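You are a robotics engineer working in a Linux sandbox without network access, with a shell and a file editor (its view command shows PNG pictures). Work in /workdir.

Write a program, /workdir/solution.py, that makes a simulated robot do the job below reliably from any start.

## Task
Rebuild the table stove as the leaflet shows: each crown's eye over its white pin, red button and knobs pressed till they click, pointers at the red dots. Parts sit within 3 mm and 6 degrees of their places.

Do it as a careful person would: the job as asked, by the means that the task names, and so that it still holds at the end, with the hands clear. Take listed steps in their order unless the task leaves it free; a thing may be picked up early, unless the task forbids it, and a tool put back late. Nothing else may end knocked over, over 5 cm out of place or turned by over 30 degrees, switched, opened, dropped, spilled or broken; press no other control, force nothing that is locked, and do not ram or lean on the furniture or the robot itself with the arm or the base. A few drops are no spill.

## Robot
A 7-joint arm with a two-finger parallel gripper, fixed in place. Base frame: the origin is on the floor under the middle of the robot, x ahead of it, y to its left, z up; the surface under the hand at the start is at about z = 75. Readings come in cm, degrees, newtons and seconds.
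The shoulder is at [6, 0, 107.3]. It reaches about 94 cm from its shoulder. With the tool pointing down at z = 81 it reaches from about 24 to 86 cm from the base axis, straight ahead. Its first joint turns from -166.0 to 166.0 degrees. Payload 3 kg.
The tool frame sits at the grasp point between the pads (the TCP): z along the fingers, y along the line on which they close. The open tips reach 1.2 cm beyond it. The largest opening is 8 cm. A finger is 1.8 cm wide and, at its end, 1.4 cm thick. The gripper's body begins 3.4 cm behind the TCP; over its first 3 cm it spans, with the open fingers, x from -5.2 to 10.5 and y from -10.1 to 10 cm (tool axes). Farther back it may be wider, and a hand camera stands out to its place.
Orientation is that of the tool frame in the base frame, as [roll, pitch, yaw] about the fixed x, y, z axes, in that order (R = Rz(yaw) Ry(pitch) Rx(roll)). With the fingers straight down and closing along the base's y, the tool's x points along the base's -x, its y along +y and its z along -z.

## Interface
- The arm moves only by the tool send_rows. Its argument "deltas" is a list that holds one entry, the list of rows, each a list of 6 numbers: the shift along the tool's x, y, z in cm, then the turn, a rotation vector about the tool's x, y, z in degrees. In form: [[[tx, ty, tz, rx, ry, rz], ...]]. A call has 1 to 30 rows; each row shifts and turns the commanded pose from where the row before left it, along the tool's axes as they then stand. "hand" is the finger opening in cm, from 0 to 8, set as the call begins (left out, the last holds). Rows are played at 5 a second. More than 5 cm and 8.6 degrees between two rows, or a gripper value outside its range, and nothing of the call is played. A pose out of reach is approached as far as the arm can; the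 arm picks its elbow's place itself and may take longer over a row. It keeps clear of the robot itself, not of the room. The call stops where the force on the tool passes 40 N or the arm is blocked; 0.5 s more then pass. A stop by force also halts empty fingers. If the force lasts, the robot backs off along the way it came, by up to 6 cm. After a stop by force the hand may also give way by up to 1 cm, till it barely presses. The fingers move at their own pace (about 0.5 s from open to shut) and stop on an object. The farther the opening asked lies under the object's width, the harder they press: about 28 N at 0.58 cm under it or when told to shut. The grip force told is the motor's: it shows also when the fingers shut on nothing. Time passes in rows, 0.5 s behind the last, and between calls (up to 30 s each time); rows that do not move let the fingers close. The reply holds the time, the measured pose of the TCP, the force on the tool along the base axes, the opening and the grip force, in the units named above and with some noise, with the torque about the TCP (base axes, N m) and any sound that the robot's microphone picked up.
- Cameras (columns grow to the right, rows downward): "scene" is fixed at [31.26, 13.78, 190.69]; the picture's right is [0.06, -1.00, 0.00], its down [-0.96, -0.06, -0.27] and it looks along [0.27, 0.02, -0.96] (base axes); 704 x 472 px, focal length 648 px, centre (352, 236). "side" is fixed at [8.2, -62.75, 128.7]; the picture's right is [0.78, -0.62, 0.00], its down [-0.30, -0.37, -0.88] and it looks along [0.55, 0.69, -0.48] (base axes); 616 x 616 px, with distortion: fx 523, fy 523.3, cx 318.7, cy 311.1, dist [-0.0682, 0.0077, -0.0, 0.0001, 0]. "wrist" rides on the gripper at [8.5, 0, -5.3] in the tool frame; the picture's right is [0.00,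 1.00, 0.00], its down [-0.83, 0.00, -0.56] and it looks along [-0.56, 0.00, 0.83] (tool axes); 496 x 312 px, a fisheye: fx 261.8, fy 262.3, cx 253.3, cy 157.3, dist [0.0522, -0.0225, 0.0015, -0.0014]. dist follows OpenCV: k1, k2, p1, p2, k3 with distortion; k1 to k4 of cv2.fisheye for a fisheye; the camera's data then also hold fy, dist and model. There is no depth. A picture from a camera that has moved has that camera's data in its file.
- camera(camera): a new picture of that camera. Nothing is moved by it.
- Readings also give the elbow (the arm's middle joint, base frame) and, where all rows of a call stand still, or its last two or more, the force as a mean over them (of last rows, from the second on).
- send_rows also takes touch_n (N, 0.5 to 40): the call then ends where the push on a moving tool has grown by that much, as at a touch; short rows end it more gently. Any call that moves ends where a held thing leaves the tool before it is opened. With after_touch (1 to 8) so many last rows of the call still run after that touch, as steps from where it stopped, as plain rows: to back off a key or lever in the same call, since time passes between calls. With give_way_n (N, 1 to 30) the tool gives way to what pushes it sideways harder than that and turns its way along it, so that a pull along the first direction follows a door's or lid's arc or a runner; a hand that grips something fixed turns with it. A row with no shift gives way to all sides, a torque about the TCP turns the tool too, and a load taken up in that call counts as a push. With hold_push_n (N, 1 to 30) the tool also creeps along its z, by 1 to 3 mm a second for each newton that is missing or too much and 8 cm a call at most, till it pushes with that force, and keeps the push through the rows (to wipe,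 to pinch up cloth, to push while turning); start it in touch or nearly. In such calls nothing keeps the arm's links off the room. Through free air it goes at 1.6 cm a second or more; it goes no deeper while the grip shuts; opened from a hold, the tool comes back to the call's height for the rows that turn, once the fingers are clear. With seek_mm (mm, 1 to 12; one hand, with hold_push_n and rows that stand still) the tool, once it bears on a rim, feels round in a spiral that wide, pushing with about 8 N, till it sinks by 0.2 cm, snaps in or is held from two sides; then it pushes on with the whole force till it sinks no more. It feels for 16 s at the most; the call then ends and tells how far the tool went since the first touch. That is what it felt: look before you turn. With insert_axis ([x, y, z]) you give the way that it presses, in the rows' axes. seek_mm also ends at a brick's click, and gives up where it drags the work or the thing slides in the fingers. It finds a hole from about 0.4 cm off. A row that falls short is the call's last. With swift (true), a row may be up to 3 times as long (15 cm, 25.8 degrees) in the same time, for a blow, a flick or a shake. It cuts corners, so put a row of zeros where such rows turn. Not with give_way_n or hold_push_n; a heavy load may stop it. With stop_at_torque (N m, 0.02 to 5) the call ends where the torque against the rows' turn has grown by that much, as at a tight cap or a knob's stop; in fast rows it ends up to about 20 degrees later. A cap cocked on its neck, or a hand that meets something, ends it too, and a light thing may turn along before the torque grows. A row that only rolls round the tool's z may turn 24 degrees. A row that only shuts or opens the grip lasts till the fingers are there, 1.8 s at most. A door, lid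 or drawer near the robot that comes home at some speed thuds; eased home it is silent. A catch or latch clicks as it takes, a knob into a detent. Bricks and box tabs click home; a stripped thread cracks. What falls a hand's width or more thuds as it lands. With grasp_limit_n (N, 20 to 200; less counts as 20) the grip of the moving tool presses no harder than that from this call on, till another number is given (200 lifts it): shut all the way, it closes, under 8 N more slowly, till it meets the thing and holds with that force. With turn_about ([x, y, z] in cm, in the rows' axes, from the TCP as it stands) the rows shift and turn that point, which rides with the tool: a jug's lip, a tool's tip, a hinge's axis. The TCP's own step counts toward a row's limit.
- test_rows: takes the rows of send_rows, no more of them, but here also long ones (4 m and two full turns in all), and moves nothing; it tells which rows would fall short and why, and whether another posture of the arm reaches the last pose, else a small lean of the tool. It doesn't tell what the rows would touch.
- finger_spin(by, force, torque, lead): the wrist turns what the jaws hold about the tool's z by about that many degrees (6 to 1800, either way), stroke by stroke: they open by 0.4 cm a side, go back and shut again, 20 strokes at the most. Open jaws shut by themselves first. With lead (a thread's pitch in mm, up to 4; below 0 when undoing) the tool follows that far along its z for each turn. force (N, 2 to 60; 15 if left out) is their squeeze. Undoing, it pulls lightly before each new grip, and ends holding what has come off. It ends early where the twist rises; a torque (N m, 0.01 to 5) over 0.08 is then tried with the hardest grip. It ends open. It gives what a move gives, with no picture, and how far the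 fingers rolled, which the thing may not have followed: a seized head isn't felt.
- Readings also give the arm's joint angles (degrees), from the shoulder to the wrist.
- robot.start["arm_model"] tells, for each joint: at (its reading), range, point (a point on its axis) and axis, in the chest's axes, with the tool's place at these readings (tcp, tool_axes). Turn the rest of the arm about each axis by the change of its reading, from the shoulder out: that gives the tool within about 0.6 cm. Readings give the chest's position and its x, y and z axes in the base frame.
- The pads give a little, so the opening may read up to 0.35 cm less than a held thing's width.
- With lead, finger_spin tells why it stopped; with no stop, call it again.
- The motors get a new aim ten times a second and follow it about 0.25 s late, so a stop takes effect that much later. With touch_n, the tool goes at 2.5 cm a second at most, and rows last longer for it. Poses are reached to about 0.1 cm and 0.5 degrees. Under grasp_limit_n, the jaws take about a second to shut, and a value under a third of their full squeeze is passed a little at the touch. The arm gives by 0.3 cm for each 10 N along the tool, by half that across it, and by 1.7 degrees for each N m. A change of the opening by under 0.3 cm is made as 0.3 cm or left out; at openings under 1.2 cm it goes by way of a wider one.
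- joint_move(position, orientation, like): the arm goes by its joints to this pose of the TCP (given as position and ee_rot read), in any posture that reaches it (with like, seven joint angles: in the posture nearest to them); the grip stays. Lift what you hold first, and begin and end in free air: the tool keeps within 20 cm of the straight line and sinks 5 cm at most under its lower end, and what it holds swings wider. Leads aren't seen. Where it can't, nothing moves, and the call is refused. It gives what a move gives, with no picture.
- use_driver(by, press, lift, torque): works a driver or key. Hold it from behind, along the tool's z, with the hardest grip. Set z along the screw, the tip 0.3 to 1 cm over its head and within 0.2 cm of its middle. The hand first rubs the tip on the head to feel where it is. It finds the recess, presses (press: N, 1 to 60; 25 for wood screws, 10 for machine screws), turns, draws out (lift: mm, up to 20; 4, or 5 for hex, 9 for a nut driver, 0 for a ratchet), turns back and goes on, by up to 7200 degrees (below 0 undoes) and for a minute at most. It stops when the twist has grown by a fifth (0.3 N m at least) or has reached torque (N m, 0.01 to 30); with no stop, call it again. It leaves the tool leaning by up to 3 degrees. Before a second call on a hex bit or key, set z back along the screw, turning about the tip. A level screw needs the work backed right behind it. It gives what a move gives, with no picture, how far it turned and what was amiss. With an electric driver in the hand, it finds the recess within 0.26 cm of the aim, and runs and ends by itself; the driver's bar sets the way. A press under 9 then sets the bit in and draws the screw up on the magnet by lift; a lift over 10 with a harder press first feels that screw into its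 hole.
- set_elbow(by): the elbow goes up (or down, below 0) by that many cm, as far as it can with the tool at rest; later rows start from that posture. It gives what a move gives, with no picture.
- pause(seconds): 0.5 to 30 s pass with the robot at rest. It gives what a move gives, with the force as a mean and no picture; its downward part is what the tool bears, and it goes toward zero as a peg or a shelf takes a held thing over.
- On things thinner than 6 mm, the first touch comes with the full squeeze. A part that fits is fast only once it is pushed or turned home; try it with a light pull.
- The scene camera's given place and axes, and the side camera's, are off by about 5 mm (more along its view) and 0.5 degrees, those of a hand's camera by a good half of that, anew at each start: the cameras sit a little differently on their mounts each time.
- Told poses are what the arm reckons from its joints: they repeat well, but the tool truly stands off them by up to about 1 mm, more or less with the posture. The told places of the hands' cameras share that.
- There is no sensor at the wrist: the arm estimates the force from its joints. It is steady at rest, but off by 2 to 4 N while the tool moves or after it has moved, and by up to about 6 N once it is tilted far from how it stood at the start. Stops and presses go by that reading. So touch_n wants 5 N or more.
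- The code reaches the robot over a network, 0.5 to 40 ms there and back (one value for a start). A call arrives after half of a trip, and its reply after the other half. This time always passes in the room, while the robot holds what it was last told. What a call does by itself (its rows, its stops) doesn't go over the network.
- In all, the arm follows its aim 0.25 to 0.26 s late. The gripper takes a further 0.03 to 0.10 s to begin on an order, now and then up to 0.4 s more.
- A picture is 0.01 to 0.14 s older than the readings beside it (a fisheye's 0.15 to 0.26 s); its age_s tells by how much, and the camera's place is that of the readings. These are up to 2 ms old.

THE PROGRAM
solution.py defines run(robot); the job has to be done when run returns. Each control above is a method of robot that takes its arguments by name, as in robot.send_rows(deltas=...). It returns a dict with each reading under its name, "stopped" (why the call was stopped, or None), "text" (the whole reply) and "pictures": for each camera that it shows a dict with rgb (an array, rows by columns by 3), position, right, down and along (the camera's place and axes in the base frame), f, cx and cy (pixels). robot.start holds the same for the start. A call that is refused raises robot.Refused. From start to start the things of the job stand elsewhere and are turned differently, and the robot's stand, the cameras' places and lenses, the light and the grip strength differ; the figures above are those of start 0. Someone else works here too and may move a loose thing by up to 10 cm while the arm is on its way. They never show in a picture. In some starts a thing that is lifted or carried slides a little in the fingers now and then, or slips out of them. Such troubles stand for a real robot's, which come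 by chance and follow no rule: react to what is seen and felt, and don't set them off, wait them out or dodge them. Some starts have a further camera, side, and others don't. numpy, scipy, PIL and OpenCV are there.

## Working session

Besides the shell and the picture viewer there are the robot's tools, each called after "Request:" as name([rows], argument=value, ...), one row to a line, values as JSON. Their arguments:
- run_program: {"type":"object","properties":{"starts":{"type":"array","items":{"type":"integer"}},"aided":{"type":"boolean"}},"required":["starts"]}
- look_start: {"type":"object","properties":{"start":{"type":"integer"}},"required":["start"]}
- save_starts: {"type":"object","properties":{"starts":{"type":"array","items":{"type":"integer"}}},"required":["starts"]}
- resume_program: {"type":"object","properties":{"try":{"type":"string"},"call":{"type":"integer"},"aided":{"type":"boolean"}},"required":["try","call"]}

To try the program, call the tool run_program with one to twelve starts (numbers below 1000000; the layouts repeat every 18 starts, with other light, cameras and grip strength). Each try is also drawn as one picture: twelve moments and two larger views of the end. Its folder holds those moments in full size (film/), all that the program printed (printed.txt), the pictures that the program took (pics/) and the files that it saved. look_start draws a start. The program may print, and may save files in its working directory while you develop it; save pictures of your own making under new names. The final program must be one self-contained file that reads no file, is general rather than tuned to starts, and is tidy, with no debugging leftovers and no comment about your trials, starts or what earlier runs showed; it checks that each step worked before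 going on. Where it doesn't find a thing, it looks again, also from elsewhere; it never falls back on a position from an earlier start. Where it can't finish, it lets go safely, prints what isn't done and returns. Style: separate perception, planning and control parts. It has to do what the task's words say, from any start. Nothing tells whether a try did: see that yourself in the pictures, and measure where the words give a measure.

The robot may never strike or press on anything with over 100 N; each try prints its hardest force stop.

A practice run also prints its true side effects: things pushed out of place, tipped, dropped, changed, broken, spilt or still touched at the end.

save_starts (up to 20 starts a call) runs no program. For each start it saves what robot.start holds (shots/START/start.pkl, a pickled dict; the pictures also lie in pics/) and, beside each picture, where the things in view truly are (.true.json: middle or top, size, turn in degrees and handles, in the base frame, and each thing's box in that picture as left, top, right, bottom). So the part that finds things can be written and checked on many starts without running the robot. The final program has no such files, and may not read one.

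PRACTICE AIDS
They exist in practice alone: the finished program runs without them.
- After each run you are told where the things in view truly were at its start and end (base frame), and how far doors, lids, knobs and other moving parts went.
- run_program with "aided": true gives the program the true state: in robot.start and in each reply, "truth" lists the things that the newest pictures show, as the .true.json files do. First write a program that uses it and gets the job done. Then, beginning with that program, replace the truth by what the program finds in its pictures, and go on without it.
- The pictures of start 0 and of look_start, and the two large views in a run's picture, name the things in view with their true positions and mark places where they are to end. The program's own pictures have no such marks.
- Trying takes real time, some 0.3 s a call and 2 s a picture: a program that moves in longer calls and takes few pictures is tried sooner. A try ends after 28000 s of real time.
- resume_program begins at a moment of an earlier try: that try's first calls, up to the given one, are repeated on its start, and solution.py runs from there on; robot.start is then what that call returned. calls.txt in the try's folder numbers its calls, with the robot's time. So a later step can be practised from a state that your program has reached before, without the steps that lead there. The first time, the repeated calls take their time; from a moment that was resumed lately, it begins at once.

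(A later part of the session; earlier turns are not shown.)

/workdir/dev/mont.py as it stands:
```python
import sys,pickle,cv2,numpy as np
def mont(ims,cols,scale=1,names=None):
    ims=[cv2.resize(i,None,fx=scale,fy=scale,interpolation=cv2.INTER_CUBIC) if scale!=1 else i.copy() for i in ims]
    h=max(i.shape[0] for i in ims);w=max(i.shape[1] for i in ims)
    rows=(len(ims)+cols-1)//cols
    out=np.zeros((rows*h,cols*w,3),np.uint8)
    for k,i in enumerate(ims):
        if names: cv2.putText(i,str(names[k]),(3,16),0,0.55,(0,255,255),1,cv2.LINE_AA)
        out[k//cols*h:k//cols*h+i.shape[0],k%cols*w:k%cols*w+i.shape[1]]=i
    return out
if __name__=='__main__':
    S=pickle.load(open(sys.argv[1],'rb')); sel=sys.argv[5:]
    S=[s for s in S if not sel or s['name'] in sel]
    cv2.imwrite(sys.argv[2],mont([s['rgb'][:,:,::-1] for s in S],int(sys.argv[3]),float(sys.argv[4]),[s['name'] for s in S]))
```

View /workdir/v/a.png

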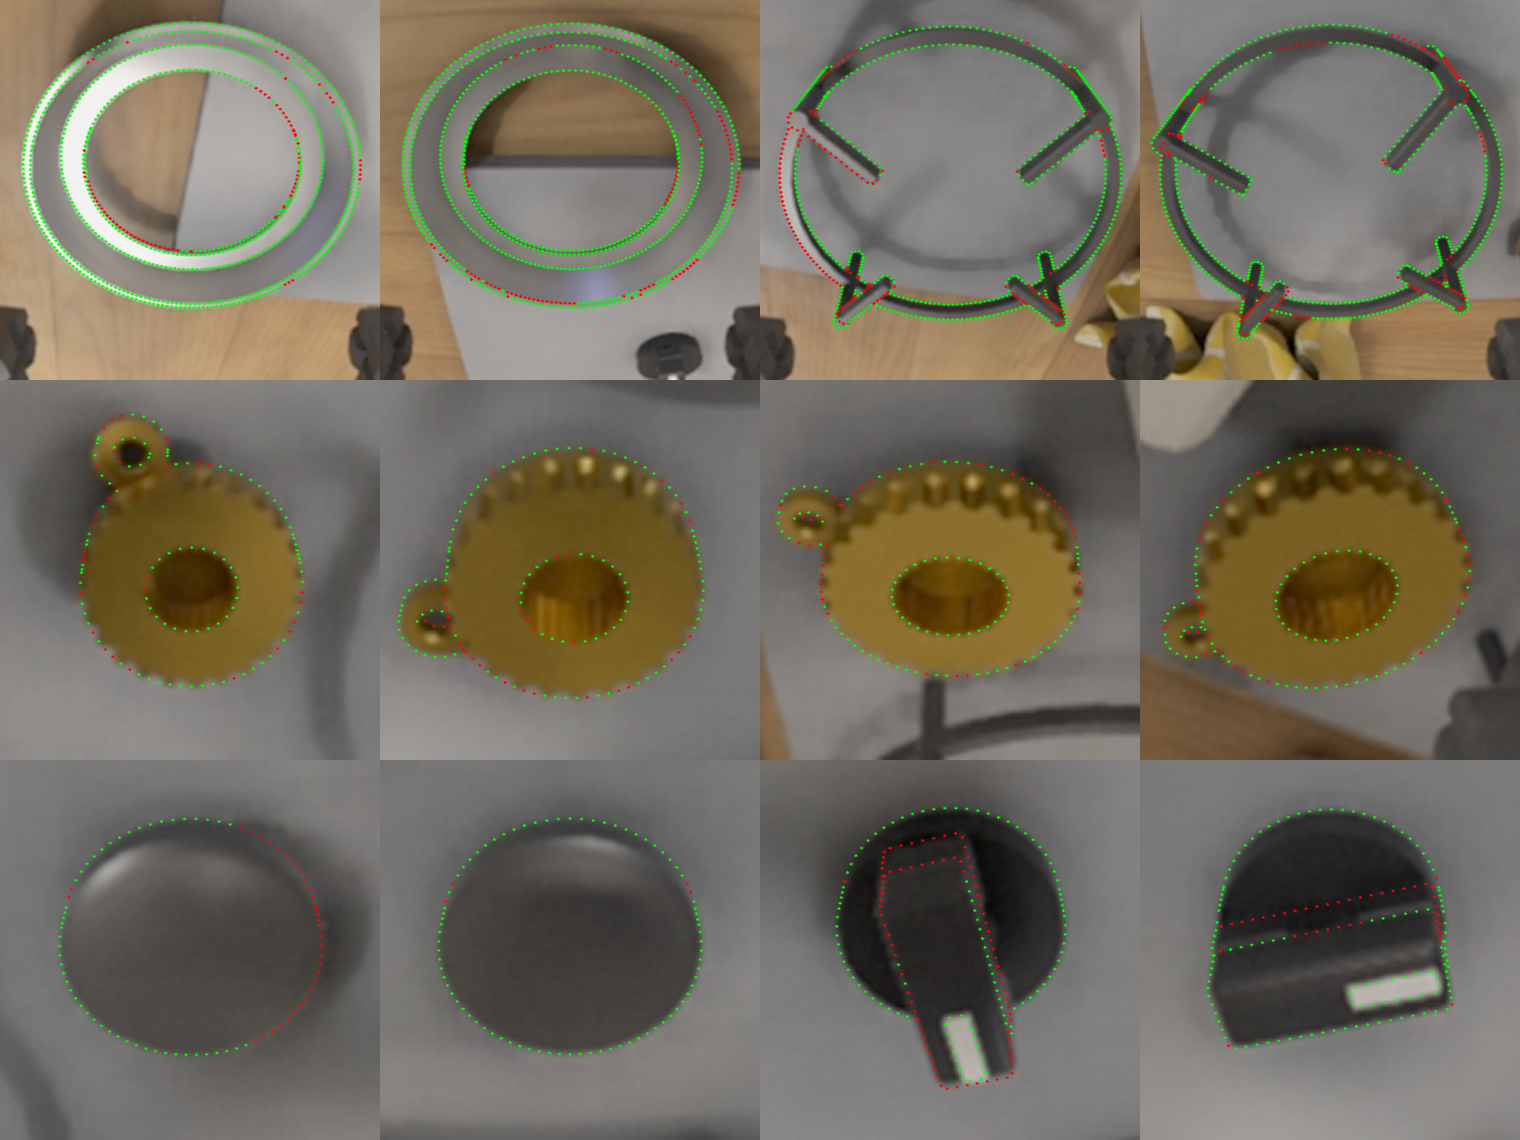

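```bash
cd /workdir; ls -la . src dev runs v | head -150; wc -l src/* dev/*.py
```

```text
.:
total 44
drwxr-xr-x  9 agent agent 4096 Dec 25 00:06 .
drwxr-xr-x 22 root  root  4096 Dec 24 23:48 ..
drwxr-xr-x  2 agent agent 4096 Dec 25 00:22 dev
drwxr-xr-x  2 agent agent 4096 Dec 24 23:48 pics
drwxr-xr-x  7 agent agent 4096 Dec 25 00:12 runs
drwxr-xr-x 20 agent agent 4096 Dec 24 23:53 shots
-rw-r--r--  1 agent agent 5694 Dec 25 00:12 solution.py
drwxr-xr-x  2 agent agent 4096 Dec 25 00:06 src
drwxr-xr-x  3 agent agent 4096 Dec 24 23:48 start0
drwxr-xr-x  2 agent agent 4096 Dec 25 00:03 v

dev:
total 72
drwxr-xr-x 2 agent agent 4096 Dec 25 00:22 .
drwxr-xr-x 9 agent agent 4096 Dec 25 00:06 ..
-rw-r--r-- 1 agent agent  526 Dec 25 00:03 crops.py
-rw-r--r-- 1 agent agent 1179 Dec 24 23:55 e1.py
-rw-r--r-- 1 agent agent 1816 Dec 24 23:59 e2.py
-rw-r--r-- 1 agent agent  937 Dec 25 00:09 e3.py
-rw-r--r-- 1 agent agent 2717 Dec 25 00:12 e4.py
-rw-r--r-- 1 agent agent 1317 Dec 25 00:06 lib.py
-rw-r--r-- 1 agent agent  804 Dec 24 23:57 mont.py
-rw-r--r-- 1 agent agent 2936 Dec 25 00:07 shapefit.py
-rw-r--r-- 1 agent agent 1257 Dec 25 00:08 stove.pkl
-rw-r--r-- 1 agent agent  881 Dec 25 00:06 t1.py
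-rw-r--r-- 1 agent agent 1838 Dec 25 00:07 t2.py
-rw-r--r-- 1 agent agent  505 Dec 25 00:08 t3.py
-rw-r--r-- 1 agent agent 2567 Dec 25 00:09 t4.py
-rw-r--r-- 1 agent agent 1184 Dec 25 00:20 t5.py
-rw-r--r-- 1 agent agent 2449 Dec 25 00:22 t6.py
-rw-r--r-- 1 agent agent 2977 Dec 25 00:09 xbase.py

runs:
total 28
drwxr-xr-x 7 agent agent 4096 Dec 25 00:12 .
drwxr-xr-x 9 agent agent 4096 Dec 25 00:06 ..
drwxr-xr-x 3 agent agent 4096 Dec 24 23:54 002_start2
drwxr-xr-x 4 agent agent 4096 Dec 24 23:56 003_start1
drwxr-xr-x 4 agent agent 4096 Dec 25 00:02 004_start13
drwxr-xr-x 4 agent agent 4096 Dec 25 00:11 005_start13
drwxr-xr-x 4 agent agent 4096 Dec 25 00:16 006_start13

src:
total 32
drwxr-xr-x 2 agent agent  4096 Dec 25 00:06 .
drwxr-xr-x 9 agent agent  4096 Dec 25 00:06 ..
-rw-r--r-- 1 agent agent   105 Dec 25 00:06 0_head.py
-rw-r--r-- 1 agent agent 10748 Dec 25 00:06 a_geometry.py
-rw-r--r-- 1 agent agent  5945 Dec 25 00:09 c_camera.py

v:
total 18072
drwxr-xr-x 2 agent agent    4096 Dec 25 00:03 .
drwxr-xr-x 9 agent agent    4096 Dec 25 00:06 ..
-rw-r--r-- 1 agent agent 1576545 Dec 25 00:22 a.png
-rw-r--r-- 1 agent agent 1570660 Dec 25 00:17 b.png
-rw-r--r-- 1 agent agent 2360326 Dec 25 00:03 c.png
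-rw-r--r-- 1 agent agent 1310589 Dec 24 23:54 leaf.png
-rw-r--r-- 1 agent agent 3192051 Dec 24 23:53 m0.png
-rw-r--r-- 1 agent agent 3184476 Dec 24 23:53 m1.png
-rw-r--r-- 1 agent agent 3189843 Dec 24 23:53 m2.png
-rw-r--r-- 1 agent agent 2099906 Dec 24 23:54 side.png
    6 src/0_head.py
  270 src/a_geometry.py
  121 src/c_camera.py
   11 dev/crops.py
   28 dev/e1.py
   43 dev/e2.py
   14 dev/e3.py
   35 dev/e4.py
   25 dev/lib.py
   14 dev/mont.py
   44 dev/shapefit.py
   14 dev/t1.py
   29 dev/t2.py
    9 dev/t3.py
   34 dev/t4.py
   17 dev/t5.py
   34 dev/t6.py
   49 dev/xbase.py
  797 total
```

```bash
cd /workdir; cat src/0_head.py src/a_geometry.py src/c_camera.py
```

```text
import itertools
import math

import cv2
import numpy as np
from scipy.spatial.transform import Rotation
# ============================================================================
# Geometry: rigid poses and solids (lengths in cm, poses as 4 x 4 matrices)
# ============================================================================

UP = np.array([0.0, 0.0, 1.0])


def pose(position=(0, 0, 0), rotation=None):
    T = np.eye(4)
    T[:3, 3] = position
    if rotation is not None:
        T[:3, :3] = rotation
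    return T


def shift(x=0.0, y=0.0, z=0.0):
    return pose((x, y, z))


def turn(axis, degrees):
    """Rotation about the coordinate axis "x", "y" or "z"."""
    c, s = math.cos(math.radians(degrees)), math.sin(math.radians(degrees))
    i, j = {"x": (1, 2), "y": (2, 0), "z": (0, 1)}[axis]
    T = np.eye(4)
    T[i, i], T[i, j], T[j, i], T[j, j] = c, -s, s, c
    return T


def twist(vector):
    """Pose from a shift and a rotation vector in radians."""
    return pose(vector[:3], Rotation.from_rotvec(vector[3:]).as_matrix())


def untwist(T):
    return np.r_[T[:3, 3], Rotation.from_matrix(T[:3, :3]).as_rotvec()]


def inverse(T):
    return pose(-T[:3, :3].T @ T[:3, 3], T[:3, :3].T)


def carry(T, points):
    return np.asarray(points) @ T[:3, :3].T + T[:3, 3]


def unit(v):
    return v / (np.linalg.norm(v, axis=-1, keepdims=True) + 1e-12)


def gap(A, B):
    """Distance (cm) and angle (degrees) between two poses."""
    d = untwist(inverse(A) @ B)
    return np.linalg.norm(d[:3]), math.degrees(np.linalg.norm(d[3:]))


def angle_between(a, b):
    return math.degrees(math.acos(np.clip(unit(a) @ unit(b), -1, 1)))


def lean_of(T):
    return angle_between(T[:3, 2], UP)


def yaw_of(T):
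    return math.degrees(math.atan2(T[1, 0] - T[0, 1], T[0, 0] + T[1, 1]))


def wrap(degrees, period=360.0):
    return (degrees + period / 2) % period - period / 2


def blend(A, B, share):
    return A @ twist(untwist(inverse(A) @ B) * share)


def spread(length, step):
    """Evenly spaced shares of an interval, about one step apart."""
    n = max(1, int(length / step + 0.6))
    return (np.arange(n) + 0.5) / n


class Solid:
    """A piece of a model, placed by `frame`.

    `tone` tells whether its outline is darker (-1) or lighter (+1) than what
    lies behind it (0: either); `trust` weighs its edges in a fit.  `edges`
    gives rows of point, tangent, outward direction and an outline flag.
    """

    def __init__(self, frame, tone, trust):
        self.frame = np.eye(4) if frame is None else frame
        self.back = inverse(self.frame)
        self.tone, self.trust = tone, trust


class Lathe(Solid):
    """A turned solid; its (radius, height) profile runs counter-clockwise."""

    def __init__(self, profile, frame=None, tone=0, trust=1.0, creases=()):
        super().__init__(frame, tone, trust)
        self.start = np.array(profile, float)
        self.run = np.roll(self.start, -1, axis=0) - self.start
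        self.normal = unit(self.run[:, ::-1] * [1, -1])
        self.creases = creases
        low, high = self.start[:, 1].min(), self.start[:, 1].max()
        self.middle = np.array([0, 0, (low + high) / 2])
        self.bound = math.hypot(self.start[:, 0].max(), (high - low) / 2)

    def edges(self, eye, step):
        rows = []
        for k, (r, z) in enumerate(self.start):
            if r > 0:
                rows.append(self._rim(k, r, z, eye, step))
            if abs(self.run[k, 1]) > 1e-6 and r + self.run[k, 0] / 2 > 0:
                rows.append(self._limbs(k, eye, step))
        return np.vstack(rows)

    def _rim(self, k, r, z, eye, step):
        a = 2 * np.pi * spread(max(2 * np.pi * r, 10 * step), step)
        radial = np.c_[np.cos(a), np.sin(a), 0 * a]
        point = radial * r + UP * z
        n0, n1 = (radial * n[0] + UP * n[1] for n in (self.normal[k - 1], self.normal[k]))
        front0, front1 = (np.sum(n * (eye - point), axis=1) > 0 for n in (n0, n1))
        outline = front0 != front1
        keep = outline | (front0 & front1 & (k in self.creases))
        along = np.c_[-radial[:, 1], radial[:, 0], 0 * a]
        return np.c_[point, along, unit(n0 + n1), outline][keep]

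    def _limbs(self, k, eye, step):
        (r, z), (nr, nz) = self.start[k], self.normal[k]
        cosine = (nr * r + nz * (z - eye[2])) / (nr * math.hypot(*eye[:2]) + 1e-9)
        length = np.linalg.norm(self.run[k])
        if abs(cosine) >= 1 or nr < 0 or length < step / 2:
            return np.empty((0, 10))
        rows, share = [], spread(length, step)[:, None]
        for side in (-1, 1):
            a = math.atan2(eye[1], eye[0]) + side * math.acos(cosine)
            radial = np.array([math.cos(a), math.sin(a), 0])
            run = radial * self.run[k, 0] + UP * self.run[k, 1]
            rest = np.r_[unit(run), radial * nr + UP * nz, 1]
            rows.append(np.c_[radial * r + UP * z + share * run, np.tile(rest, (len(share), 1))])
        return np.vstack(rows)

    def hides(self, points, eye):
        """Which points the solid hides from the eye."""
        p, d = points[:, :, None], (eye - points)[:, :, None]
        (r0, z0), (dr, dz) = self.start.T, self.run.T
        dz = np.where(np.abs(dz) < 1e-4, 1e-4, dz)
        a, b = r0 + dr / dz * (p[:, 2] - z0), dr / dz * d[:, 2]
        qa = d[:, 0] ** 2 + d[:, 1] ** 2 - b * b
        qb = p[:, 0] * d[:, 0] + p[:, 1] * d[:, 1] - a * b
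        square = qb * qb - qa * (p[:, 0] ** 2 + p[:, 1] ** 2 - a * a)
        root = np.sqrt(np.maximum(square, 0))
        hit = np.zeros(len(points), bool)
        for sign in (-1, 1):
            t = (sign * root - qb) / (qa + 1e-12)
            share = (p[:, 2] + t * d[:, 2] - z0) / dz
            hit |= ((square > 0) & (t > 0) & (t < 1) & (share >= 0) & (share <= 1)).any(axis=1)
        return hit

    def distance(self, points):
        """Signed distance of points from the surface."""
        q = np.c_[np.hypot(points[:, 0], points[:, 1]), points[:, 2]][:, None] - self.start
        share = np.clip((q * self.run).sum(2) / (self.run ** 2).sum(1), 0, 1)
        far = np.linalg.norm(q - share[:, :, None] * self.run, axis=2)
        far[:, self.start[:, 0] + self.run[:, 0] / 2 <= 0] = np.inf
        rise = q[:, :, 1] / np.where(self.run[:, 1] == 0, 1e-12, self.run[:, 1])
        crossings = ((rise >= 0) & (rise < 1) & (q[:, :, 0] < rise * self.run[:, 0])).sum(1)
        return far.min(1) * np.where(crossings % 2, -1, 1)

    def skin(self, step):
        """Points spread over the surface."""
        rows = []
        for start, run in zip(self.start, self.run):
            count = math.ceil(np.linalg.norm(run) / step)
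            for r, z in start + np.arange(count)[:, None] / count * run:
                a = 2 * np.pi * spread(2 * np.pi * r + step, step)
                rows.append(np.c_[r * np.cos(a), r * np.sin(a), z + 0 * a])
        return np.vstack(rows)


class Box(Solid):
    """A box between two corners of its frame."""

    def __init__(self, low, high, frame=None, tone=0, trust=1.0, creases=False):
        super().__init__(frame, tone, trust)
        self.middle = (np.array(high, float) + low) / 2
        self.half = np.abs(np.array(high, float) - low) / 2
        self.bound = np.linalg.norm(self.half)
        self.creases = creases

    def edges(self, eye, step):
        rows, axes = [np.empty((0, 10))], np.eye(3)
        for k, si, sj in itertools.product(range(3), (-1, 1), (-1, 1)):
            i, j = (k + 1) % 3, (k + 2) % 3
            out = si * axes[i] + sj * axes[j]
            centre = self.middle + out * self.half
            front_i, front_j = si * (eye - centre)[i] > 0, sj * (eye - centre)[j] > 0
            outline = front_i != front_j
            if (outline or (front_i and self.creases)) and self.half[k] > step / 4:
                offset = (2 * spread(2 * self.half[k], step) - 1)[:, None] * self.half[k]
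                rest = np.r_[axes[k], unit(out), outline]
                rows.append(np.c_[centre + offset * axes[k], np.tile(rest, (len(offset), 1))])
        return np.vstack(rows)

    def hides(self, points, eye):
        d = eye - points
        d[np.abs(d) < 1e-9] = 1e-9
        t0, t1 = (self.middle - self.half - points) / d, (self.middle + self.half - points) / d
        enter, leave = np.minimum(t0, t1).max(1), np.maximum(t0, t1).min(1)
        return (enter < leave) & (leave > 0) & (enter < 1)

    def distance(self, points):
        q = np.abs(points - self.middle) - self.half

    def skin(self, step):
        ticks = [np.linspace(-1, 1, math.ceil(2 * h / step) + 1) for h in self.half]
        grid = np.stack(np.meshgrid(*ticks), -1).reshape(-1, 3)
        return self.middle + grid[np.abs(grid).max(1) > 0.999] * self.half


def disc(radius, low, high, **look):
    return Lathe([(0, low), (radius, low), (radius, high), (0, high)], **look)


def tube(inner, outer, low, high, **look):
    return Lathe([(inner, low), (outer, low), (outer, high), (inner, high)], **look)


class Model:
    """Solids that move as one."""

    def __init__(self, solids):
        self.solids = solids
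        self.centres = np.array([carry(s.frame, s.middle) for s in solids])
        self.bounds = np.array([s.bound for s in solids])
        self.bound = (np.linalg.norm(self.centres, axis=1) + self.bounds).max()

    def edges(self, eye, step):
        """Edge samples facing the eye: point, tangent, outward, tone, trust."""
        rows = []
        for s in self.solids:
            if s.trust > 0:
                e, R = s.edges(carry(s.back, eye), step), s.frame[:3, :3]
                rows.append(np.c_[carry(s.frame, e[:, :3]), e[:, 3:6] @ R.T, e[:, 6:9] @ R.T,
                                  e[:, 9] * s.tone, s.trust * (0.5 + 0.5 * e[:, 9])])
        return np.vstack(rows)

    def hides(self, points, eye):
        hidden = np.zeros(len(points), bool)
        rays, offsets = unit(points - eye), self.centres - eye
        aside = (offsets ** 2).sum(1) - (rays @ offsets.T) ** 2
        for s, near in zip(self.solids, (aside < self.bounds ** 2).T):
            near = near & ~hidden
            if near.any():
                hidden[near] = s.hides(carry(s.back, points[near]), carry(s.back, eye))
        return hidden

    def distance(self, points, limit):
        """Distance of each point from the model, up to a limit."""
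        least = np.full(len(points), float(limit))
        for s, centre in zip(self.solids, self.centres):
            near = ((points - centre) ** 2).sum(1) < (s.bound + limit) ** 2
            if near.any():
                least[near] = np.minimum(least[near], s.distance(carry(s.back, points[near])))
        return least

    def skin(self, step):
        return np.vstack([carry(s.frame, s.skin(step)) for s in self.solids])
# ============================================================================
# Perception: pictures, and fitting a model's edges to them
# ============================================================================

GAMMA = 2.2
GREY_AND_HUES = np.array([[1 / 3, 0.6, 0.35], [1 / 3, 0.0, -0.7], [1 / 3, -0.6, 0.35]], np.float32)


class View:
    """A picture, the camera that took it, and what is known to block it."""

    def __init__(self, picture, correction=None):
        self.rgb = np.asarray(picture["rgb"], np.float32)
        self.told = pose(picture["position"],
                         Rotation.from_matrix(np.column_stack(
                             [picture["right"], picture["down"], picture["along"]])).as_matrix())
        self.place(self.told if correction is None else self.told @ correction)
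        self.focal = np.array([picture["f"], picture.get("fy", picture["f"])])
        self.centre = np.array([picture["cx"], picture["cy"]]) - 0.5
        self.fisheye = picture.get("model") == "fisheye"
        self.dist = np.r_[picture.get("dist", []), np.zeros(5)][:5]
        self.blockers = []
        self.signal = cv2.GaussianBlur((self.rgb / 255) ** GAMMA, (0, 0), 0.7) @ GREY_AND_HUES
        grey = cv2.GaussianBlur(self.rgb.mean(2), (0, 0), 0.7)
        self.grain = float(np.median(np.abs(np.diff(grey, axis=1)))) + 0.15

    def place(self, frame):
        self.frame, self.back, self.eye = frame, inverse(frame), frame[:3, 3]

    def project(self, points):
        p = carry(self.back, points)
        k = self.dist
        if self.fisheye:
            r = np.hypot(p[..., 0], p[..., 1]) + 1e-9
            t = np.minimum(np.arctan2(r, p[..., 2]), 1.5)
            s = t * t
            scale = t * (1 + s * (k[0] + s * (k[1] + s * (k[2] + s * k[3])))) / r
        else:
            depth = np.maximum(p[..., 2], 1e-3)
            s = np.minimum((p[..., 0] ** 2 + p[..., 1] ** 2) / depth ** 2, 2.0)
            scale = (1 + s * (k[0] + s * (k[1] + s * k[4]))) / depth
        return p[..., :2] * scale[..., None] * self.focal + self.centre

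    def contains(self, pixels, margin=4):
        size = np.array(self.rgb.shape[1::-1])
        return ((pixels > margin) & (pixels < size - 1 - margin)).all(axis=-1)

    def sees(self, points):
        seen = self.contains(self.project(points))
        for model, T in self.blockers:
            if seen.any():
                back = inverse(T)
                seen[seen] = ~model.hides(carry(back, points[seen]), carry(back, self.eye))
        return seen

    def pixel_size(self, point):
        return np.linalg.norm(point - self.eye) / self.focal[0]


def sample(image, pixels):
    pixels = np.asarray(pixels, np.float32)
    return cv2.remap(image, pixels, None, cv2.INTER_CUBIC, borderMode=cv2.BORDER_REPLICATE)


class Outline:
    """The edges that a model at pose T shows in a view."""

    def __init__(self, model, T, view, spacing=3.0, step=None):
        eye = carry(inverse(T), view.eye)
        e = model.edges(eye, step or spacing * view.pixel_size(T[:3, 3]))
        lifted = e[:, :3] + 0.02 * e[:, 6:9] + 0.03 * unit(eye - e[:, :3])
        seen = view.contains(view.project(carry(T, lifted)))
        seen[seen] = ~model.hides(lifted[seen], eye)
        self.whole = max(1.0, e[~seen | seen, 10].sum())
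        seen[seen] = view.sees(carry(T, lifted[seen]))
        self.view, self.kept, e = view, seen, e[seen]
        self.points, self.tone, self.trust = e[:, :3], e[:, 9], e[:, 10]
        pixels = self.pixels(T)
        along, out = (view.project(carry(T, self.points + 0.01 * e[:, k:k + 3])) - pixels for k in (3, 6))
        self.normal = unit(along[:, ::-1] * [1, -1])
        self.normal *= np.where((self.normal * out).sum(1) < 0, -1, 1)[:, None]

    def pixels(self, T):
        return self.view.project(carry(T, self.points))

    def search(self, T, reach):
        """Find the picture's edge across each sample, up to `reach` pixels away."""
        offsets = np.arange(-reach - 1.5, reach + 1.51, 0.5)
        pixels, along = self.pixels(T), self.normal[:, ::-1] * [1, -1]
        line = pixels[:, None] + offsets[:, None] * self.normal[:, None]
        left, mid, right = (sample(self.view.signal, line + s * along[:, None]) for s in (-1, 0, 1))
        profile = (left + mid + right) / 3
        slope = profile[:, 2:] - profile[:, :-2]
        size = np.linalg.norm(slope, axis=2)
        skew = np.linalg.norm(left - right, axis=2)[:, 1:-1] / 2
        level = np.maximum(profile[:, 1:-1, 0], 0.002)
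        grey = 255 * level ** (1 / GAMMA)
        contrast = size * grey / (GAMMA * level) / (2 * self.view.grain + 0.015 * grey)
        merit = contrast ** 2 / (1 + contrast ** 2) * size ** 2 / (size ** 2 + 4 * skew ** 2 + 1e-6)
        merit *= np.where(slope[:, :, 0] * self.tone[:, None] > 0.3 * size, 0.15, 1.0)
        before, at, after = size[:, :-2], size[:, 1:-1], size[:, 2:]
        merit = merit[:, 1:-1] * ((at >= before) & (at > after))
        where = offsets[2:-2] + 0.25 * (before - after) / np.minimum(before - 2 * at + after, -1e-6)
        best = np.argmax(merit * contrast[:, 1:-1] ** 0.3 * np.exp(-(offsets[2:-2] / reach) ** 2), axis=1)
        rows = np.arange(len(best))
        self.merit = merit[rows, best]
        self.target = pixels + np.where(self.merit > 0, where[rows, best], 0)[:, None] * self.normal

    def misses(self, T):
        return ((self.target - self.pixels(T)) * self.normal).sum(1)

    def slopes(self, T):
        """Change of each sample's place across its edge with a twist of T."""
        pixels = self.pixels(T)
        by_shift = np.column_stack([
            ((self.view.project(carry(T, self.points + 0.01 * axis)) - pixels) * self.normal).sum(1)
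            for axis in np.eye(3)]) / 0.01
        return np.c_[by_shift, np.cross(self.points, by_shift)]

    def weights(self, misses, scale):
        return self.trust * self.merit / (1 + (misses / scale) ** 2) ** 2
```

```bash
cd /workdir; cat dev/lib.py dev/shapefit.py dev/xbase.py
```

```text
import glob,pickle,sys,os,time
sys.path.insert(0,'/workdir/dev')
from mont import mont
for f in sorted(glob.glob('/workdir/src/*.py')): exec(compile(open(f).read(),f,'exec'))
def load(run): return {s['name']:s for s in pickle.load(open(glob.glob(f'/workdir/runs/{run}*/shots.pkl')[0],'rb'))}
def draw(view,items,centre=None,size=None,sc=3,gamma=0.65):
    im=(255*(view.rgb[:,:,::-1]/255.)**gamma).astype(np.uint8)
    o=np.zeros(2)
    if centre is not None:
        c=view.project(np.array(centre,float)); o=np.round(c-size/2)
        im=cv2.warpAffine(im,np.float32([[1,0,-o[0]],[0,1,-o[1]]]),(size,size))
    im=cv2.resize(im,None,fx=sc,fy=sc,interpolation=cv2.INTER_CUBIC)
    for m,T in items:
        ol=Outline(m,T,view,3.0)
        if not len(ol.points): continue
        ol.search(T,2.0); ms=ol.misses(T)
        for p,me,d in zip(ol.pixels(T),ol.merit,ms):
            col=(0,255,0) if me>0.4 and abs(d)<0.7 else (0,0,255)
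            q=((p-o+0.5)*sc-0.5)*8
            cv2.circle(im,(int(q[0]),int(q[1])),6,col,-1,cv2.LINE_AA,3)
    return im
def rect(view,T,half,res):
    hx,hy=(half,half) if np.isscalar(half) else half
    X,Y=np.meshgrid(np.arange(-hx,hx,res),np.arange(hy,-hy,-res))
    return np.clip(sample(view.rgb,view.project(carry(T,np.stack([X,Y,0*X],-1))))[:,:,::-1],0,255).astype(np.uint8)
exec(open('/workdir/dev/lib.py').read())
MOUNT=pose((8.62,0,-5.45),Rotation.from_rotvec(np.radians([-26.8,-26.8,87.1])).as_matrix())
def fingers(w):
    return Model([Box((-1.05,s*(w/2-0.1),-1.4),(1.05,s*(w/2+1.6),1.3)) for s in (-1,1)]+[Box((-1.2,s*(w/2+0.3),-4),(1.2,s*(w/2+2.9),-0.8)) for s in (-1,1)])
def mkview(p,corr=None,w=8):
    v=View(p,corr); v.blockers=[(fingers(w),v.told@inverse(MOUNT))]; return v
def bundle(build,par,free,T,views,corr=None,cal=False,sched=(6,4,3,2,2,1.5,1.5,1.5),sig_pose=(5,5,5,1,1,1),sv=(0.03,0.0007),spacing=2.5,bias=True,verbose=True):
    par=dict(par); corr=np.eye(4) if corr is None else corr; dv=[np.zeros(6) for v in views]; T0=T.copy(); b=0.
    nf=len(free); n=6+6+nf+1+6*len(views)
    for reach in sched:
        m=build(par); ms=[build({**par,k:par[k]+1e-4}) for k in free]
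        H=np.zeros((n,n)); g=np.zeros(n); stats=[]
        for i,v in enumerate(views):
            v.place(v.told@corr@twist(dv[i]))
            step=spacing*v.pixel_size(T[:3,3])
            ol=Outline(m,T,v,step=step); ol.search(T,reach); r=ol.misses(T)+b*ol.tone; w=ol.weights(r,max(reach*0.6,0.8))/0.5**2
            J=np.zeros((len(r),n)); Js=ol.slopes(T); J[:,:6]=Js
            A=inverse(T)@v.frame; R=A[:3,:3]; t=A[:3,3]
            Jc=-np.c_[Js[:,:3]@R,(Js[:,3:]-np.cross(t,Js[:,:3]))@R]
            if cal: J[:,6:12]=Jc
            J[:,13+nf+6*i:19+nf+6*i]=Jc
            eye=carry(inverse(T),v.eye); e0=m.edges(eye,step)
            for k,mk in enumerate(ms):
                e=mk.edges(eye,step)
                if e.shape==e0.shape:
                    d=(e-e0)[ol.kept,:3]/1e-4; d[np.linalg.norm(d,axis=1)>30]=0
                    J[:,12+k]=(d*Js[:,:3]).sum(1)
            if bias: J[:,12+nf]=-ol.tone
            H+=J.T@(J*w[:,None]); g+=J.T@(w*r); good=(ol.merit>.4)&(np.abs(r)<1)
            stats.append(f'{good.mean():.2f}/{np.sqrt((r[good]**2).mean()):.2f}')
        P=np.r_[1/np.array(sig_pose)**2,[1/.3**2]*3,[1/.01**2]*3,[1/.1**2]*nf,1/.3**2,([1/sv[0]**2]*3+[1/sv[1]**2]*3)*len(views)]
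        x0=np.r_[untwist(inverse(T0)@T),np.zeros(6),np.zeros(nf),b,np.concatenate(dv)]
        C=np.linalg.inv(H+np.diag(P)); d=C@(g-P*x0)
        T=T@twist(d[:6]); corr=corr@twist(d[6:12]); b+=d[12+nf]
        for k,nm in enumerate(free): par[nm]+=d[12+k]
        for i in range(len(views)): dv[i]+=d[13+nf+6*i:19+nf+6*i]
    for i,v in enumerate(views): v.place(v.told@corr@twist(dv[i]))
    if verbose:
        s=np.sqrt(np.diag(C))
        print('pose',T[:3,3].round(3),'yaw',round(yaw_of(T),2),'lean',round(lean_of(T),2),'bias',round(b,2))
        if cal: u=untwist(corr); print('corr',u[:3].round(3),np.degrees(u[3:]).round(2),s[6:9].round(3))
        print(' '.join(f'{k}={par[k]:.3f}({s[12+i]*1000:.0f})' for i,k in enumerate(free))); print(' '.join(stats))
        print('view dev rms',np.array(dv)[:,:3].std(0).round(3),np.degrees(np.array(dv)[:,3:].std(0)).round(3))
    return par,T,corr,dv
import time, pickle, json
import numpy as np, cv2
from scipy.spatial.transform import Rotation as Rot
def Rof(r): return Rot.from_euler('xyz', r['ee_rot'], degrees=True).as_matrix()
DOWN=np.diag([-1.,1,-1])
def rz(a): return Rot.from_euler('z',a,degrees=True).as_matrix()
def ry(a): return Rot.from_euler('y',a,degrees=True).as_matrix()
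def rx(a): return Rot.from_euler('x',a,degrees=True).as_matrix()
class X:
    def __init__(s,robot):
        s.r=robot; s.last=robot.start; s.p=np.array(s.last['position'],float); s.R=Rof(s.last); s.shots=[]
    def rows(s,p,R,step=4.5,turn=8):
        d=np.array(p)-s.p; w=Rot.from_matrix(s.R.T@R).as_rotvec(degrees=True)
        n=int(max(1,np.ceil(np.linalg.norm(d)/step),np.ceil(np.linalg.norm(w)/turn)))
        out=[];Rc=s.R
        for i in range(n):
            out.append([*map(float,Rc.T@d/n),*map(float,w/n)]); Rc=Rc@Rot.from_rotvec(w/n,degrees=True).as_matrix()
        return out
    def go(s,p,R=None,step=4.5,turn=8,show=True,**k):
        R=s.R if R is None else R
        s.p=np.array(s.last['position'],float); s.R=Rof(s.last)
        rows=s.rows(p,R,step,turn)
        for i in range(0,len(rows),30):
            s.last=s.r.send_rows(deltas=[rows[i:i+30]],**k)
            if s.last['stopped']: break
        if s.last['stopped']:
            s.p=np.array(s.last['position'],float); s.R=Rof(s.last)
        else: s.p=np.array(p,float); s.R=R
        if show: print('go',np.round(p,2),'err',np.round(np.array(s.last['position'])-p,2),np.round(Rot.from_matrix(Rof(s.last)@R.T).as_rotvec(degrees=True),2),s.last['stopped'],s.last['force'],s.last['grip_width'],s.last['finger_force'],{k:v for k,v in s.last.items() if k not in STD})
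        return s.last
    def shot(s,name,cam='wrist'):
        r=s.r.camera(camera=cam); p=dict(r['pictures'][cam]); p['name']=name;p['tcp']=r.get('position',s.last['position']);p['ee_rot']=r.get('ee_rot',s.last['ee_rot']); p['truth']=r.get('truth'); s.shots.append(p); return r
    def save(s): pickle.dump(s.shots,open('shots.pkl','wb'))
CAMP=np.array([8.6,0,-5.45]); CAMA=np.array([-0.564,0,0.826])
def viewpose(t,dist,az,tilt):
    """az: direction camera looks horizontally; tilt>0 makes the view flatter"""
    R=rz(az)@ry(-tilt)@DOWN
    return np.array(t)-R@(CAMP+CAMA*dist),R
def still(x,n=2,**k):
    x.last=x.r.send_rows(deltas=[[[0]*6]*n],**k); return x.last
def yawto(x,az_from,az_to,p,tilt=0):
    n=int(np.ceil(abs(az_to-az_from)/120))
    for i in range(1,n+1): x.go(p,rz(az_from+(az_to-az_from)*i/n)@ry(-tilt)@DOWN,show=False)

STD=('stopped','text','clock','position','ee_rot','force','ft_torque','grip_width','finger_force','joint angles','elbow',"joints allow a turn about the tool's z of",'chest position','chest axes','truth','pictures','mean force')
def near(r,name,p):
    c=[t for t in r['truth'] if name in t['name']]
    if not c: return None
    t=min(c,key=lambda t:np.linalg.norm(np.array(t['centre'])-p)); return t['centre'],t['yaw'],t['tilt'],t['foot_top_z']
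```

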